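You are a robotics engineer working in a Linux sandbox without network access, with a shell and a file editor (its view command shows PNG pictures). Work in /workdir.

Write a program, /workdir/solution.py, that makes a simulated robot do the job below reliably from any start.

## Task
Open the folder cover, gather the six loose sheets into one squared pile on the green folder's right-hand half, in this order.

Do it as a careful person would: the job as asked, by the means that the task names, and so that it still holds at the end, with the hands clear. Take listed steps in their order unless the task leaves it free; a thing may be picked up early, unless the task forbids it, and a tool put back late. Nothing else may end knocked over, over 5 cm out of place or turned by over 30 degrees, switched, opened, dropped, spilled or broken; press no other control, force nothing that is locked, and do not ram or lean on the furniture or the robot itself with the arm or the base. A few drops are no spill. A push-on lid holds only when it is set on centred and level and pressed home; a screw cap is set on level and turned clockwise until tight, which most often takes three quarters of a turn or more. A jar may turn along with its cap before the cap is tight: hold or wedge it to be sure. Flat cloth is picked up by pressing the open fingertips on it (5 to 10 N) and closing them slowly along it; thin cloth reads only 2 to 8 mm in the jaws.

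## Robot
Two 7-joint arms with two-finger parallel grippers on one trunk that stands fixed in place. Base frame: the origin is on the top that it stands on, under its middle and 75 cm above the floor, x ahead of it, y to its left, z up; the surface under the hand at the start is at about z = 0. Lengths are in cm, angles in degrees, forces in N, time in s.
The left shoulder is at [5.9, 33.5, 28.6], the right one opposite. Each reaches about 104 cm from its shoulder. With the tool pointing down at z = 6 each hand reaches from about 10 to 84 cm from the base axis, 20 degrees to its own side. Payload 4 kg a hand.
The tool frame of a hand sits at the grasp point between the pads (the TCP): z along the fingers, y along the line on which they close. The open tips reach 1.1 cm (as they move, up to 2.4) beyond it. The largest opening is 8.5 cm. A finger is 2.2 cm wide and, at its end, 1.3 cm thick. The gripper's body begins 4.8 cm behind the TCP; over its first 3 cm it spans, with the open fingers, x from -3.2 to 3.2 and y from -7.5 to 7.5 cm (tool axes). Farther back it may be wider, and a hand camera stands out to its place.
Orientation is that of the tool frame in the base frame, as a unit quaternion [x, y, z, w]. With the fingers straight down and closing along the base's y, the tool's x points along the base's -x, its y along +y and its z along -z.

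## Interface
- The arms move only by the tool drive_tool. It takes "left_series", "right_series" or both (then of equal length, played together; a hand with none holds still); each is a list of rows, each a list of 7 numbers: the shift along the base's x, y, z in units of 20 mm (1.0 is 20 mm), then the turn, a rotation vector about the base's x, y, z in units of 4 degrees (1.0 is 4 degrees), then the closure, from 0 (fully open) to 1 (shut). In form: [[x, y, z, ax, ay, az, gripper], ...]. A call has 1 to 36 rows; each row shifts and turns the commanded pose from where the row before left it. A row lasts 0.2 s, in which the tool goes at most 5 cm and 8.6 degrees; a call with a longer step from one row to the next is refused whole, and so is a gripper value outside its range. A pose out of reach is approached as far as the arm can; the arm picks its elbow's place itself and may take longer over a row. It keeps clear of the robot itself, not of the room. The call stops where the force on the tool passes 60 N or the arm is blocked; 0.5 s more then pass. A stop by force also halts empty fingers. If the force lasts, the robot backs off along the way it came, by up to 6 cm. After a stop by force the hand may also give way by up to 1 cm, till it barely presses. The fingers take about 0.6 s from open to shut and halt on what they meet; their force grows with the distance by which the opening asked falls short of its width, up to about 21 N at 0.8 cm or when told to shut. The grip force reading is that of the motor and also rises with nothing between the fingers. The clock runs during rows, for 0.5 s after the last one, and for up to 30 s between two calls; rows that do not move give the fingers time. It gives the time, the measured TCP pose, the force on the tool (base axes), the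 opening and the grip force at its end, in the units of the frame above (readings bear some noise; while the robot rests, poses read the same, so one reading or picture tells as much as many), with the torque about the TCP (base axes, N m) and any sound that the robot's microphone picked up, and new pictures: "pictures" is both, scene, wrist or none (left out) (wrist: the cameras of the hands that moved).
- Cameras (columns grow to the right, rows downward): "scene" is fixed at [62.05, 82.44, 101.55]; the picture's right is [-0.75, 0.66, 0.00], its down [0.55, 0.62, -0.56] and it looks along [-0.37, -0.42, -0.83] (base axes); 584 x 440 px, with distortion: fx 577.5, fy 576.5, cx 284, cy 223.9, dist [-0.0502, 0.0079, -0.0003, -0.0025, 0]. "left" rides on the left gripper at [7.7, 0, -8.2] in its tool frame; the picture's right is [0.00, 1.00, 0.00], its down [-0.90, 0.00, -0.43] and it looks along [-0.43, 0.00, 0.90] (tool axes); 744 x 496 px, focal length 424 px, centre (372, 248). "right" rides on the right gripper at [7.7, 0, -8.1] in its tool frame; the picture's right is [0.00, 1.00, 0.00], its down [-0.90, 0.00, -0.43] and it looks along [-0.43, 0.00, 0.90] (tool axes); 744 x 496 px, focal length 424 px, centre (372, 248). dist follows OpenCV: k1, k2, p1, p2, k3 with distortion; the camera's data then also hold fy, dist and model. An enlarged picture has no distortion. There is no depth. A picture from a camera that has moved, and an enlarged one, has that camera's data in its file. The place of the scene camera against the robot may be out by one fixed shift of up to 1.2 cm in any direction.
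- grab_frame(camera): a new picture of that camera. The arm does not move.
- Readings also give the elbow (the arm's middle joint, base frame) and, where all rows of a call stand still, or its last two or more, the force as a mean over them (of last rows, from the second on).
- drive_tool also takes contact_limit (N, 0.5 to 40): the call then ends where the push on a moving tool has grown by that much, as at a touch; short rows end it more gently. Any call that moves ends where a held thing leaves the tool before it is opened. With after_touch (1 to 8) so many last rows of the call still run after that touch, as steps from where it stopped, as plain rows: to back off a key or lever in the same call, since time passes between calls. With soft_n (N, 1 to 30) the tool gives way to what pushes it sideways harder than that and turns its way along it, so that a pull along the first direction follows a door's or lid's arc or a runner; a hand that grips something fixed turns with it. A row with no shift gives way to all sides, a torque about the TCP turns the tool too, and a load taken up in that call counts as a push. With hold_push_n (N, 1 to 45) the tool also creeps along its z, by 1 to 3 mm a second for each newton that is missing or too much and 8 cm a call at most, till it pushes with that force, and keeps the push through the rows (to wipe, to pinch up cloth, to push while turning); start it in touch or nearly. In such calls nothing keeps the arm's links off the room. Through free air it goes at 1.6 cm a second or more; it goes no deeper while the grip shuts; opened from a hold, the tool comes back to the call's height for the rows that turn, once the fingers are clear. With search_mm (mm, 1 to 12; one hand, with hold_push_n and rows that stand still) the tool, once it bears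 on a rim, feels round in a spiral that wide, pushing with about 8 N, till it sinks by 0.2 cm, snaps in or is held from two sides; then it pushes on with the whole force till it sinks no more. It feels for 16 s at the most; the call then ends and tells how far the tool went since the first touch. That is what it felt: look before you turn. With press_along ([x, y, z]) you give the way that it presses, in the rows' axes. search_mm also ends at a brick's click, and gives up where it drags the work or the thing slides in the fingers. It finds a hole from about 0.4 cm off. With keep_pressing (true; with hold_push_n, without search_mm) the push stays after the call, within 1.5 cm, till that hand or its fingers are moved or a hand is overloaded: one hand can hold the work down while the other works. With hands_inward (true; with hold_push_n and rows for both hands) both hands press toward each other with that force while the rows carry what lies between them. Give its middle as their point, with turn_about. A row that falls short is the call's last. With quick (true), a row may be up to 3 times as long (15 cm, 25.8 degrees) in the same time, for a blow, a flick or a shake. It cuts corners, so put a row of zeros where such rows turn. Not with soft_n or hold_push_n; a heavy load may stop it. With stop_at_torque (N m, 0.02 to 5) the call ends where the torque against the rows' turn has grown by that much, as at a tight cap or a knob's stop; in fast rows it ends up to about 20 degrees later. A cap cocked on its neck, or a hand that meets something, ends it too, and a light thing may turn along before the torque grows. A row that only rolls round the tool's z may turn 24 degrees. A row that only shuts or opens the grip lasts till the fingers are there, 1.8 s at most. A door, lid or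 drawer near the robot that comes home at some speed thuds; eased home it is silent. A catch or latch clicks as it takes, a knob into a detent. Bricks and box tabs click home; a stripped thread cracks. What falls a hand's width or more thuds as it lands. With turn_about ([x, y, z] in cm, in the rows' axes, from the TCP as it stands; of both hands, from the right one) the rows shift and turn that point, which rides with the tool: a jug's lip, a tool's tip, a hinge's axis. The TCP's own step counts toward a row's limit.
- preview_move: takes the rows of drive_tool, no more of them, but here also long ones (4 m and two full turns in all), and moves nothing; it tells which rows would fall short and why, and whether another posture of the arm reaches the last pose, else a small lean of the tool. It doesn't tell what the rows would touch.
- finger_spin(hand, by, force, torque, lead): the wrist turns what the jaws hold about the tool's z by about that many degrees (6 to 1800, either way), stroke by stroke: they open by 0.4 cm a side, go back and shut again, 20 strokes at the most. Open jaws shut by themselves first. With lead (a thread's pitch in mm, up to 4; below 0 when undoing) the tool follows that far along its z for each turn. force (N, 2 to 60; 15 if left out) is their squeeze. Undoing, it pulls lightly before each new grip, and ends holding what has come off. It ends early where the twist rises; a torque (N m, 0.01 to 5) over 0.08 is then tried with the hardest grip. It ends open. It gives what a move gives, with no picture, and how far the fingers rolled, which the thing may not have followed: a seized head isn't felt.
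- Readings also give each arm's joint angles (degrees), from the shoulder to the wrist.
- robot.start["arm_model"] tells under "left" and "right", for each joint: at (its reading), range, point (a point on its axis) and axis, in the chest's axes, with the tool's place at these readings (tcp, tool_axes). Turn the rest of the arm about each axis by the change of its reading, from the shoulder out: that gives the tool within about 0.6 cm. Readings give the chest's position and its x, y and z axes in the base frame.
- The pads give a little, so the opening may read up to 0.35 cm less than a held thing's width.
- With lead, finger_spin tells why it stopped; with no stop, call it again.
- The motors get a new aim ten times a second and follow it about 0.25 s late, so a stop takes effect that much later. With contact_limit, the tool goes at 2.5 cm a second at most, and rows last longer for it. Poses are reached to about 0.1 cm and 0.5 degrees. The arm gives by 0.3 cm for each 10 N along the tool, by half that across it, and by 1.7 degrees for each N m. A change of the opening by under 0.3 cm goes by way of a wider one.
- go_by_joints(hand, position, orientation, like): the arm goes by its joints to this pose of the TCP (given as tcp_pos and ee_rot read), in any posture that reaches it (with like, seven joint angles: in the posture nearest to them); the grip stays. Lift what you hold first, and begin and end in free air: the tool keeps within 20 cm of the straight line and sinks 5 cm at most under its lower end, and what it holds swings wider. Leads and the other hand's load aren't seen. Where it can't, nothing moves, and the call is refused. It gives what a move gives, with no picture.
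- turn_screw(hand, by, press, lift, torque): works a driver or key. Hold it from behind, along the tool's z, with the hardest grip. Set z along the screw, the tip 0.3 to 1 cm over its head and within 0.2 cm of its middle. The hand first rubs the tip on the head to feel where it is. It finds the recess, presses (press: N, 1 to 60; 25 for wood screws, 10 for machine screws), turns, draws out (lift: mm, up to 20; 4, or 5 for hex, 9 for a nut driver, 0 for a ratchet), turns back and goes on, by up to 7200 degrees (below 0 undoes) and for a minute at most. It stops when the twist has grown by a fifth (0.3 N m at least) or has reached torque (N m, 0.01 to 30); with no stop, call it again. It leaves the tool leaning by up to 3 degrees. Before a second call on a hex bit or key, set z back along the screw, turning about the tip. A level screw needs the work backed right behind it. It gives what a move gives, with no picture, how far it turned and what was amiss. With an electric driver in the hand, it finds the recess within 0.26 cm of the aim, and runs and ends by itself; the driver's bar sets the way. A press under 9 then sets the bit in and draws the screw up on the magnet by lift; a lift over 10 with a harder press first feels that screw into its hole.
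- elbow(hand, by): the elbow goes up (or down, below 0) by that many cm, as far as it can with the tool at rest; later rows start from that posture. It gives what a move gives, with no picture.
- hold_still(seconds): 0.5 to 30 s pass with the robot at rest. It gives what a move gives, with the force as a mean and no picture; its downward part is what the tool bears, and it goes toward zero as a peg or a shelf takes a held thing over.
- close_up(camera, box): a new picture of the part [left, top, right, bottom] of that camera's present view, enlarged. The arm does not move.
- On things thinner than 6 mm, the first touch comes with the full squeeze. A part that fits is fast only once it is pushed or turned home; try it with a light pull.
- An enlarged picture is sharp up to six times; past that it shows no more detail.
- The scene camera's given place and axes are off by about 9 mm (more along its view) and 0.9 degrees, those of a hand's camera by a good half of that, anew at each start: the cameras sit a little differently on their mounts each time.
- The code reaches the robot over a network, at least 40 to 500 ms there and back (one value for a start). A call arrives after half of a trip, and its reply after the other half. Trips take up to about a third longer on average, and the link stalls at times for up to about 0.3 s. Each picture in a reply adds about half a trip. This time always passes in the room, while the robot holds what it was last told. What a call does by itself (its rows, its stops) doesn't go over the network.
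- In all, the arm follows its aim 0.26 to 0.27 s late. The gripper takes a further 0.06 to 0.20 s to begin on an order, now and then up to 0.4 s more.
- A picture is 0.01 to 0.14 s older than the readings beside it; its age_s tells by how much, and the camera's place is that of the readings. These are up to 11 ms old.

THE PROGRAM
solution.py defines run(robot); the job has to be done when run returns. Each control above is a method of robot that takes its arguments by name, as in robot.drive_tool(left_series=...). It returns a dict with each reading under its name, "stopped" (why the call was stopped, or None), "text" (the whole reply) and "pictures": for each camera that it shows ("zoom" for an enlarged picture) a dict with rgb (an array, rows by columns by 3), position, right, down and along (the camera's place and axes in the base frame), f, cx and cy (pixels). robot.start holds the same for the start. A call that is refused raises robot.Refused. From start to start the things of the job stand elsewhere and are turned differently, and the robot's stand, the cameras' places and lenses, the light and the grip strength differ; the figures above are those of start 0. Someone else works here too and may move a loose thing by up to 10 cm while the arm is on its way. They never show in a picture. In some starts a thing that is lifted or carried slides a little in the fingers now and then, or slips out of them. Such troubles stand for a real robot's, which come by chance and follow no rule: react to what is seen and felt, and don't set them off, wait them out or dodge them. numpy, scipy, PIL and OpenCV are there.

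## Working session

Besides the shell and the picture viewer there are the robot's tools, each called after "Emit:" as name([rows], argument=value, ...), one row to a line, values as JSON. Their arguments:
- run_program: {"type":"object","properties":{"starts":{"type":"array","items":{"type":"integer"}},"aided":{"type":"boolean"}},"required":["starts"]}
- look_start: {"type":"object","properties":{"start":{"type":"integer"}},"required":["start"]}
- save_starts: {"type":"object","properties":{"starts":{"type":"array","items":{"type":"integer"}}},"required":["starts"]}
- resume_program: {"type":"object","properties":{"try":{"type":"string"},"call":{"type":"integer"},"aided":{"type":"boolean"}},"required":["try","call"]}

Start 0 reads:
time_s: 0.0
left_tcp_pos: [32.9, 43.24, 47.2]
left_ee_rot: [-0.001, 1.0, 0.001, 0.001]
left_contact_force: [-0.7, -0.7, -0.5]
left_ft_torque: [-0.01, -0.01, 0.04]
left_opening: 8.53
left_grasp_force: 0.1
left_joint angles: [-15.7, -2.5, 5.1, 78.7, 0.2, 103.9, -159.2]
left_elbow: [3.96, 33.0, 70.89]
right_tcp_pos: [37.33, 4.67, 38.55]
right_ee_rot: [0.0, 1.0, 0.001, -0.001]
right_contact_force: [0.2, 0.7, -0.5]
right_ft_torque: [-0.01, -0.03, 0.01]
right_opening: 8.52
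right_grasp_force: 0.1
right_joint angles: [51.7, 24.7, 2.9, 60.3, -1.2, 94.9, 130.8]
right_elbow: [17.36, -19.46, 66.57]
chest position: [-0.06, 0.03, 28.55]
chest axes: [[1.0, -0.0002, 0.0], [0.0002, 1.0, 0.0], [0.0, 0.0, 1.0]]
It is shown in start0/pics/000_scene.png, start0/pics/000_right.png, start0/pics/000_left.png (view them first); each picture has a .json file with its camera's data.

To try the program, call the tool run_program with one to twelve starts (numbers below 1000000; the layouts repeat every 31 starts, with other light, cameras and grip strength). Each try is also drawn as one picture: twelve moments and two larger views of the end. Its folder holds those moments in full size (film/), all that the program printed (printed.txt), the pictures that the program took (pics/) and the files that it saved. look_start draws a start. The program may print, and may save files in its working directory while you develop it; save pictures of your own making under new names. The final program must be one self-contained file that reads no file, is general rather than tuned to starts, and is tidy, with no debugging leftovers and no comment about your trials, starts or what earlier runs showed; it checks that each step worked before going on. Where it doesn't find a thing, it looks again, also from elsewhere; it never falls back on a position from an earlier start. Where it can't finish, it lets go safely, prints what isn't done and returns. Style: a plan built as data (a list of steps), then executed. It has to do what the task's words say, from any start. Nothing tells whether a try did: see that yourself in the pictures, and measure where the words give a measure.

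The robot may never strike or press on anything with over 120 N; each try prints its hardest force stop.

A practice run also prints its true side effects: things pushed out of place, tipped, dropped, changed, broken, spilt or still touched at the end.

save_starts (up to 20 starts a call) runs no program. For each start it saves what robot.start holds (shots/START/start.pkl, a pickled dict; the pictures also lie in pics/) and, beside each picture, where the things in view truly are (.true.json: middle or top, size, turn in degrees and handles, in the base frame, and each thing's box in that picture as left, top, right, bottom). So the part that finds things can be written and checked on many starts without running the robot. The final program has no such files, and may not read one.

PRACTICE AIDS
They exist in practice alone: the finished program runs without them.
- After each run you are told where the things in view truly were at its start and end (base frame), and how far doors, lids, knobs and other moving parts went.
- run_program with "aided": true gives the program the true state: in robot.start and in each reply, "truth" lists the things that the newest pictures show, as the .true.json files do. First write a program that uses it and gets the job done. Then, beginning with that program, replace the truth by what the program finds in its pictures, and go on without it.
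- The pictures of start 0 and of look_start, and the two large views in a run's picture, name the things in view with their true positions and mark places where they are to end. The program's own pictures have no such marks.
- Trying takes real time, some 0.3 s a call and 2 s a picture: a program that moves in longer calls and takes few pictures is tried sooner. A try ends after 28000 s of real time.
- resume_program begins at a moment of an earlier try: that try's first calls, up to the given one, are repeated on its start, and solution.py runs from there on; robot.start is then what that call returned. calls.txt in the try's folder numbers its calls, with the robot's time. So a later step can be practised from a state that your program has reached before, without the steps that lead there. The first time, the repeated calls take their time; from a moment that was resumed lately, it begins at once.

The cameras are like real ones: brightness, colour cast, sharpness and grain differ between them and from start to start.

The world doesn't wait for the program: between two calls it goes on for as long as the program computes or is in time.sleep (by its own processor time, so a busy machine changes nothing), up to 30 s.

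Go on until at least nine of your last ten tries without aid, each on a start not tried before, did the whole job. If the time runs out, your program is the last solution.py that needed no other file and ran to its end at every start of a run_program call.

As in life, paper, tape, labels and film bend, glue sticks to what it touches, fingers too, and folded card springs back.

```bash
cd /workdir && ls -laR . | head -50 && cat start0/pics/*.json; nproc; free -g; python3 --version
```

```text
.:
total 16
drwxr-xr-x  4 agent agent 4096 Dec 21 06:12 .
drwxr-xr-x 22 root  root  4096 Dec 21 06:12 ..
drwxr-xr-x  2 agent agent 4096 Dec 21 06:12 pics
drwxr-xr-x  3 agent agent 4096 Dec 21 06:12 start0

./pics:
total 8
drwxr-xr-x 2 agent agent 4096 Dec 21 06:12 .
drwxr-xr-x 4 agent agent 4096 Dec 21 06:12 ..

./start0:
total 12
drwxr-xr-x 3 agent agent 4096 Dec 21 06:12 .
drwxr-xr-x 4 agent agent 4096 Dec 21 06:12 ..
drwxr-xr-x 2 agent agent 4096 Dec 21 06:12 pics

./start0/pics:
total 1144
drwxr-xr-x 2 agent agent   4096 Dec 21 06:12 .
drwxr-xr-x 3 agent agent   4096 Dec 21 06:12 ..
-rw-r--r-- 1 agent agent    187 Jan  1  1970 000_left.json
-rw-r--r-- 1 agent agent 410996 Jan  1  1970 000_left.png
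-rw-r--r-- 1 agent agent    193 Jan  1  1970 000_right.json
-rw-r--r-- 1 agent agent 379181 Jan  1  1970 000_right.png
-rw-r--r-- 1 agent agent    276 Jan  1  1970 000_scene.json
-rw-r--r-- 1 agent agent 353597 Jan  1  1970 000_scene.png
{"position": [25.1, 43.21, 55.39], "right": [-0.0, 1.0, 0.0005], "down": [0.9033, -0.0002, 0.429], "along": [0.429, 0.0004, -0.9033], "f": 424.1, "cx": 372.0, "cy": 248.0, "age_s": 0.045}{"position": [29.77, 4.76, 46.72], "right": [0.0009, 1.0, -0.0003], "down": [0.9016, -0.0007, 0.4325], "along": [0.4325, -0.0006, -0.9016], "f": 424.1, "cx": 372.0, "cy": 248.0, "age_s": 0.053}{"position": [62.05, 82.44, 101.55], "right": [-0.7497, 0.6618, 0.0], "down": [0.5472, 0.6199, -0.5624], "along": [-0.3722, -0.4217, -0.8268], "f": 577.5, "cx": 284.0, "cy": 223.9, "fy": 576.5, "dist": [-0.0502, 0.0079, -0.0003, -0.0025, 0], "model": "radial", "age_s": 0.039}2
               total        used        free      shared  buff/cache   available
Mem:               3           0           3           0           0           3
Swap:              0           0           0
Python 3.13.15
```

View /workdir/start0/pics/000_scene.png

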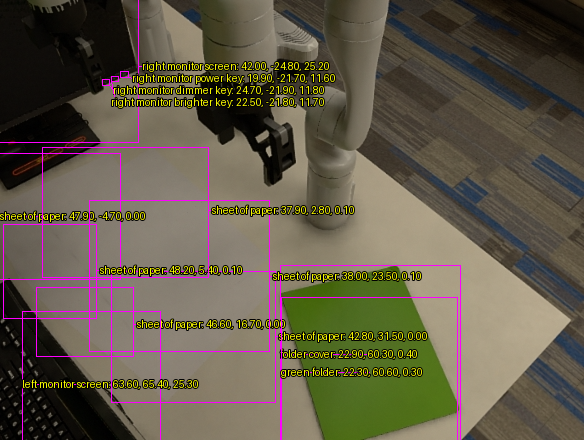

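View /workdir/start0/pics/000_right.png

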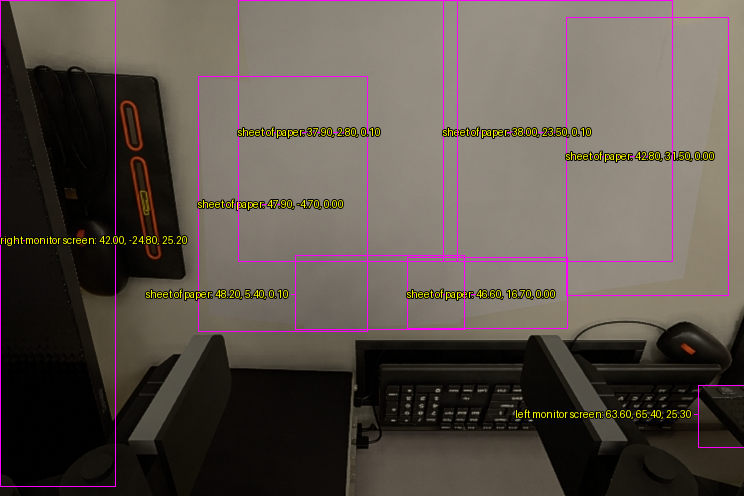

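View /workdir/start0/pics/000_left.png

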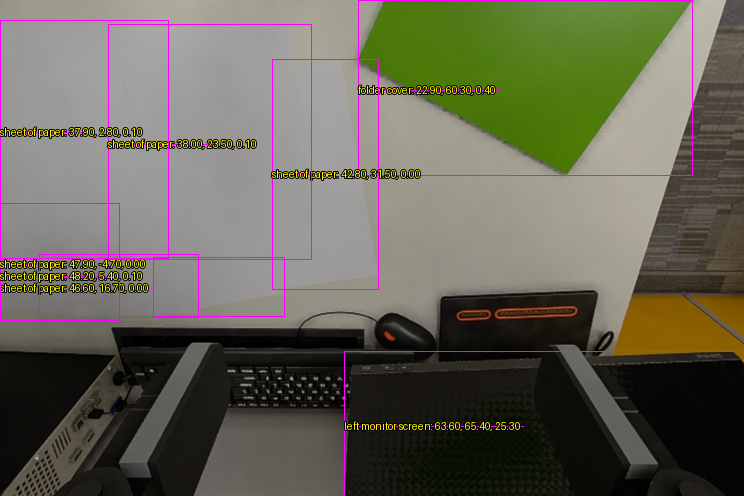

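Emit:
save_starts(starts=[0,1,2,3,4,5,6,7,8,9,10,11,12,13,14,15,16,17,18,19])

```text
shots/0: start.pkl, pics/000_scene.true.json, pics/000_right.true.json, pics/000_left.true.json
shots/1: start.pkl, pics/000_scene.true.json, pics/000_right.true.json, pics/000_left.true.json
shots/2: start.pkl, pics/000_scene.true.json, pics/000_right.true.json, pics/000_left.true.json
shots/3: start.pkl, pics/000_scene.true.json, pics/000_right.true.json, pics/000_left.true.json
shots/4: start.pkl, pics/000_scene.true.json, pics/000_right.true.json, pics/000_left.true.json
shots/5: start.pkl, pics/000_scene.true.json, pics/000_right.true.json, pics/000_left.true.json
shots/6: start.pkl, pics/000_scene.true.json, pics/000_right.true.json, pics/000_left.true.json
shots/7: start.pkl, pics/000_scene.true.json, pics/000_right.true.json, pics/000_left.true.json
shots/8: start.pkl, pics/000_scene.true.json, pics/000_right.true.json, pics/000_left.true.json
shots/9: start.pkl, pics/000_scene.true.json, pics/000_right.true.json, pics/000_left.true.json
shots/10: start.pkl, pics/000_scene.true.json, pics/000_right.true.json, pics/000_left.true.json
shots/11: start.pkl, pics/000_scene.true.json, pics/000_right.true.json, pics/000_left.true.json
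shots/12: start.pkl, pics/000_scene.true.json, pics/000_right.true.json, pics/000_left.true.json
shots/13: start.pkl, pics/000_scene.true.json, pics/000_right.true.json, pics/000_left.true.json
shots/14: start.pkl, pics/000_scene.true.json, pics/000_right.true.json, pics/000_left.true.json
shots/15: start.pkl, pics/000_scene.true.json, pics/000_right.true.json, pics/000_left.true.json
shots/16: start.pkl, pics/000_scene.true.json, pics/000_right.true.json, pics/000_left.true.json
shots/17: start.pkl, pics/000_scene.true.json, pics/000_right.true.json, pics/000_left.true.json
shots/18: start.pkl, pics/000_scene.true.json, pics/000_right.true.json, pics/000_left.true.json
shots/19: start.pkl, pics/000_scene.true.json, pics/000_right.true.json, pics/000_left.true.json
```

Emit:
look_start(start=1)

```text
time_s: 0.0
left_tcp_pos: [16.97, 66.22, 41.97]
left_ee_rot: [0.0, 1.0, 0.0, 0.0]
left_contact_force: [0.0, -0.1, 0.4]
left_ft_torque: [0.02, 0.02, 0.0]
left_opening: 8.53
left_grasp_force: 0.0
left_joint angles: [-65.9, 4.8, 6.7, 80.8, -0.6, 94.4, -107.4]
left_elbow: [6.95, 36.49, 70.51]
right_tcp_pos: [36.88, 7.32, 35.27]
right_ee_rot: [0.0, 1.0, 0.0, 0.0]
right_contact_force: [0.0, 1.1, 0.1]
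right_ft_torque: [-0.01, 0.0, 0.01]
right_opening: 8.54
right_grasp_force: 0.1
right_joint angles: [55.0, 27.3, 4.9, 62.4, -2.2, 90.4, 129.3]
right_elbow: [17.74, -17.37, 65.99]
chest position: [0.02, 0.05, 28.6]
chest axes: [[1.0, -0.0002, 0.0], [0.0002, 1.0, 0.0], [0.0, 0.0, 1.0]]
pictures: runs/002_start1/pics/000_scene.png, runs/002_start1/pics/000_right.png, runs/002_start1/pics/000_left.png
```

Emit:
save_starts(starts=[20,21,22,23,24,25,26,27,28,29,30])

```text
shots/20: start.pkl, pics/000_scene.true.json, pics/000_right.true.json, pics/000_left.true.json
shots/21: start.pkl, pics/000_scene.true.json, pics/000_right.true.json, pics/000_left.true.json
shots/22: start.pkl, pics/000_scene.true.json, pics/000_right.true.json, pics/000_left.true.json
shots/23: start.pkl, pics/000_scene.true.json, pics/000_right.true.json, pics/000_left.true.json
shots/24: start.pkl, pics/000_scene.true.json, pics/000_right.true.json, pics/000_left.true.json
shots/25: start.pkl, pics/000_scene.true.json, pics/000_right.true.json, pics/000_left.true.json
shots/26: start.pkl, pics/000_scene.true.json, pics/000_right.true.json, pics/000_left.true.json
shots/27: start.pkl, pics/000_scene.true.json, pics/000_right.true.json, pics/000_left.true.json
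shots/28: start.pkl, pics/000_scene.true.json, pics/000_right.true.json, pics/000_left.true.json
shots/29: start.pkl, pics/000_scene.true.json, pics/000_right.true.json, pics/000_left.true.json
shots/30: start.pkl, pics/000_scene.true.json, pics/000_right.true.json, pics/000_left.true.json
```

```bash
cd /workdir && ls shots/0 shots/0/pics && cat shots/0/pics/000_scene.true.json; echo; cat shots/0/pics/000_left.true.json; python3 -c "
import pickle
d=pickle.load(open('shots/0/start.pkl','rb'))
for k,v in d.items():
    if k=='pictures':
        for c,p in v.items(): print(c,{a:(b if a!='rgb' else b.shape) for a,b in p.items()})
    else: print(k,v)
"; pip list 2>/dev/null
```

```text
shots/0:
pics
start.pkl

shots/0/pics:
000_left.json
000_left.png
000_left.true.json
000_right.json
000_right.png
000_right.true.json
000_scene.json
000_scene.png
000_scene.true.json
{"time_s": 0.0, "things": [{"name": "folder cover", "centre": [22.9, 60.3, 0.4], "handles": [[11.7, 65.8, 0.4]], "moves": "turns", "axis": [0.44, 0.9, 0.0], "pivot": [33.3, 55.2, 0.3], "now": -0.3, "shut_open": [0.0, 180.0], "box": [280, 265, 460, 449]}, {"name": "sheet of paper", "centre": [42.8, 31.5, 0.0], "corners": [[59.2, 23.6, 0.0], [55.7, 44.3, 0.0], [26.4, 39.4, 0.0], [29.9, 18.7, 0.0]], "top_z": 0.1, "box": [111, 271, 275, 402]}, {"name": "sheet of paper", "centre": [46.6, 16.7, 0.0], "corners": [[63.3, 9.5, 0.0], [58.9, 30.0, 0.0], [29.9, 23.9, 0.1], [34.3, 3.3, 0.0]], "top_z": 0.1, "box": [36, 287, 133, 356]}, {"name": "sheet of paper", "centre": [47.9, -4.7, 0.0], "corners": [[63.9, 3.9, 0.0], [34.4, 7.5, 0.1], [31.9, -13.3, 0.1], [61.4, -16.9, 0.0]], "top_z": 0.1, "box": [-13, 153, 120, 279]}, {"name": "sheet of paper", "centre": [48.2, 5.4, 0.1], "corners": [[63.5, -4.5, 0.1], [62.6, 16.5, 0.1],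 [32.9, 15.2, 0.1], [33.8, -5.7, 0.1]], "top_z": 0.1, "box": [3, 224, 96, 318]}, {"name": "sheet of paper", "centre": [38.0, 23.5, 0.1], "corners": [[53.2, 13.5, 0.2], [52.5, 34.5, 0.1], [22.8, 33.5, 0.0], [23.5, 12.5, 0.0]], "top_z": 0.2, "box": [89, 200, 269, 351]}, {"name": "sheet of paper", "centre": [37.9, 2.8, 0.1], "corners": [[53.2, -7.0, 0.1], [52.3, 13.9, 0.2], [22.6, 12.6, 0.0], [23.5, -8.3, 0.0]], "top_z": 0.2, "box": [42, 147, 208, 277]}, {"name": "green folder", "centre": [22.3, 60.6, 0.3], "size": [24.5, 30.8, 0.5], "yaw": 154.0, "tilt": 0, "foot_top_z": [0.0, 0.5], "box": [281, 297, 457, 450]}, {"name": "right monitor screen", "centre": [42.0, -24.8, 25.2], "handles": [[68.2, -25.4, 26.9], [15.9, -22.3, 25.4]], "moves": "turns", "axis": [-0.06, -1.0, 0.0], "pivot": [42.0, -24.9, 26.2], "now": 1.6, "shut_open": [0.0, 12.0], "box": [-23, -9, 138, 142]}, {"name": "right monitor dimmer key", "centre": [24.7, -21.9, 11.8], "handles": [[24.7, -21.8, 11.8]], "moves": "slides", "axis": [-0.06, -1.0, 0.0], "now": -0.0, "shut_open": [0.0, 0.2], "box": [102, 79, 109, 85]}, {"name": "right monitor brighter key", "centre": [22.5, -21.8, 11.7], "handles": [[22.5, -21.7, 11.7]], "moves": "slides", "axis": [-0.06, -1.0, 0.0], "now": -0.0, "shut_open": [0.0, 0.2], "box": [111, 76, 118, 81]}, {"name": "right monitor power key", "centre": [19.9, -21.7, 11.6], "handles": [[19.9, -21.5, 11.6]], "moves": "slides", "axis": [-0.06, -1.0, 0.0], "now": -0.0, "shut_open": [0.0, 0.2], "box": [120, 71, 128, 77]}, {"name": "left monitor screen", "centre": [63.6, 65.4, 25.3], "handles": [[61.2, 90.0, 26.4], [64.0, 40.7, 26.4]], "moves": "turns", "axis": [1.0, 0.06, -0.03], "pivot": [63.7, 65.4, 26.3], "now": 0.0, "shut_open": [0.0, 12.0], "box": [22, 311, 160, 457]}]}
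{"time_s": 0.0, "things": [{"name": "folder cover", "centre": [22.9, 60.3, 0.4], "handles": [[11.7, 65.8, 0.4]], "moves": "turns", "axis": [0.44, 0.9, 0.0], "pivot": [33.3, 55.2, 0.3], "now": -0.3, "shut_open": [0.0, 180.0], "box": [358, 0, 692, 175]}, {"name": "sheet of paper", "centre": [42.8, 31.5, 0.0], "corners": [[59.2, 23.6, 0.0], [55.7, 44.3, 0.0], [26.4, 39.4, 0.0], [29.9, 18.7, 0.0]], "top_z": 0.1, "box": [272, 59, 378, 289]}, {"name": "sheet of paper", "centre": [46.6, 16.7, 0.0], "corners": [[63.3, 9.5, 0.0], [58.9, 30.0, 0.0], [29.9, 23.9, 0.1], [34.3, 3.3, 0.0]], "top_z": 0.1, "box": [153, 257, 284, 316]}, {"name": "sheet of paper", "centre": [47.9, -4.7, 0.0], "corners": [[63.9, 3.9, 0.0], [34.4, 7.5, 0.1], [31.9, -13.3, 0.1], [61.4, -16.9, 0.0]], "top_z": 0.1, "box": [0, 203, 119, 320]}, {"name": "sheet of paper", "centre": [48.2, 5.4, 0.1], "corners": [[63.5, -4.5, 0.1], [62.6, 16.5, 0.1], [32.9, 15.2, 0.1], [33.8, -5.7, 0.1]], "top_z": 0.1, "box": [39, 254, 198, 317]}, {"name": "sheet of paper", "centre": [38.0, 23.5, 0.1], "corners": [[53.2, 13.5, 0.2], [52.5, 34.5, 0.1], [22.8, 33.5, 0.0], [23.5, 12.5, 0.0]], "top_z": 0.2, "box": [108, 24, 311, 259]}, {"name": "sheet of paper", "centre": [37.9, 2.8, 0.1], "corners": [[53.2, -7.0, 0.1], [52.3, 13.9, 0.2], [22.6, 12.6, 0.0], [23.5, -8.3, 0.0]], "top_z": 0.2, "box": [0, 20, 168, 258]}, {"name": "green folder", "centre": [22.3, 60.6, 0.3], "size": [24.5, 30.8, 0.5], "yaw": 154.0, "tilt": 0, "foot_top_z": [0.0, 0.5]}, {"name": "right monitor screen", "centre": [42.0, -24.8, 25.2], "handles": [[68.2, -25.4, 26.9], [15.9, -22.3, 25.4]], "moves": "turns", "axis": [-0.06, -1.0, 0.0], "pivot": [42.0, -24.9, 26.2], "now": 1.6, "shut_open": [0.0, 12.0]}, {"name": "right monitor dimmer key", "centre": [24.7, -21.9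, 11.8], "handles": [[24.7, -21.8, 11.8]], "moves": "slides", "axis": [-0.06, -1.0, 0.0], "now": -0.0, "shut_open": [0.0, 0.2]}, {"name": "right monitor brighter key", "centre": [22.5, -21.8, 11.7], "handles": [[22.5, -21.7, 11.7]], "moves": "slides", "axis": [-0.06, -1.0, 0.0], "now": -0.0, "shut_open": [0.0, 0.2]}, {"name": "right monitor power key", "centre": [19.9, -21.7, 11.6], "handles": [[19.9, -21.5, 11.6]], "moves": "slides", "axis": [-0.06, -1.0, 0.0], "now": -0.0, "shut_open": [0.0, 0.2]}, {"name": "left monitor screen", "centre": [63.6, 65.4, 25.3], "handles": [[61.2, 90.0, 26.4], [64.0, 40.7, 26.4]], "moves": "turns", "axis": [1.0, 0.06, -0.03], "pivot": [63.7, 65.4, 26.3], "now": 0.0, "shut_open": [0.0, 12.0], "box": [344, 351, 744, 496]}]}stopped None
text time_s: 0.0
left_tcp_pos: [32.9, 43.24, 47.2]
left_ee_rot: [-0.001, 1.0, 0.001, 0.001]
left_contact_force: [-0.7, -0.7, -0.5]
left_ft_torque: [-0.01, -0.01, 0.04]
left_opening: 8.53
left_grasp_force: 0.1
left_joint angles: [-15.7, -2.5, 5.1, 78.7, 0.2, 103.9, -159.2]
left_elbow: [3.96, 33.0, 70.89]
right_tcp_pos: [37.33, 4.67, 38.55]
right_ee_rot: [0.0, 1.0, 0.001, -0.001]
right_contact_force: [0.2, 0.7, -0.5]
right_ft_torque: [-0.01, -0.03, 0.01]
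right_opening: 8.52
right_grasp_force: 0.1
right_joint angles: [51.7, 24.7, 2.9, 60.3, -1.2, 94.9, 130.8]
right_elbow: [17.36, -19.46, 66.57]
chest position: [-0.06, 0.03, 28.55]
chest axes: [[1.0, -0.0002, 0.0], [0.0002, 1.0, 0.0], [0.0, 0.0, 1.0]]
time_s 0.0
left_tcp_pos [32.9, 43.24, 47.2]
left_ee_rot [-0.001, 1.0, 0.001, 0.001]
left_contact_force [-0.7, -0.7, -0.5]
left_ft_torque [-0.01, -0.01, 0.04]
left_opening 8.53
left_grasp_force 0.1
left_joint angles [-15.7, -2.5, 5.1, 78.7, 0.2, 103.9, -159.2]
left_elbow [3.96, 33.0, 70.89]
right_tcp_pos [37.33, 4.67, 38.55]
right_ee_rot [0.0, 1.0, 0.001, -0.001]
right_contact_force [0.2, 0.7, -0.5]
right_ft_torque [-0.01, -0.03, 0.01]
right_opening 8.52
right_grasp_force 0.1
right_joint angles [51.7, 24.7, 2.9, 60.3, -1.2, 94.9, 130.8]
right_elbow [17.36, -19.46, 66.57]
chest position [-0.06, 0.03, 28.55]
chest axes [[1.0, -0.0002, 0.0], [0.0002, 1.0, 0.0], [0.0, 0.0, 1.0]]
scene {'position': array([ 62.05,  82.44, 101.55]), 'right': array([-0.7497,  0.6618,  0.    ]), 'down': array([ 0.5472,  0.6199, -0.5624]), 'along': array([-0.3722, -0.4217, -0.8268]), 'f': 577.5, 'cx': 284.0, 'cy': 223.9, 'fy': 576.5, 'dist': array([-0.0502,  0.0079, -0.0003, -0.0025,  0.    ]), 'model': 'radial', 'age_s': 0.039, 'rgb': (440, 584, 3)}
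right {'position': array([29.77,  4.76, 46.72]), 'right': array([ 9.e-04,  1.e+00, -3.e-04]), 'down': array([ 9.016e-01, -7.000e-04,  4.325e-01]), 'along': array([ 4.325e-01, -6.000e-04, -9.016e-01]), 'f': 424.1, 'cx': 372.0, 'cy': 248.0, 'age_s': 0.053, 'rgb': (496, 744, 3)}
left {'position': array([25.1 , 43.21, 55.39]), 'right': array([-0.e+00,  1.e+00,  5.e-04]), 'down': array([ 9.033e-01, -2.000e-04,  4.290e-01]), 'along': array([ 4.290e-01,  4.000e-04, -9.033e-01]), 'f': 424.1, 'cx': 372.0, 'cy': 248.0, 'age_s': 0.045, 'rgb': (496, 744, 3)}
```

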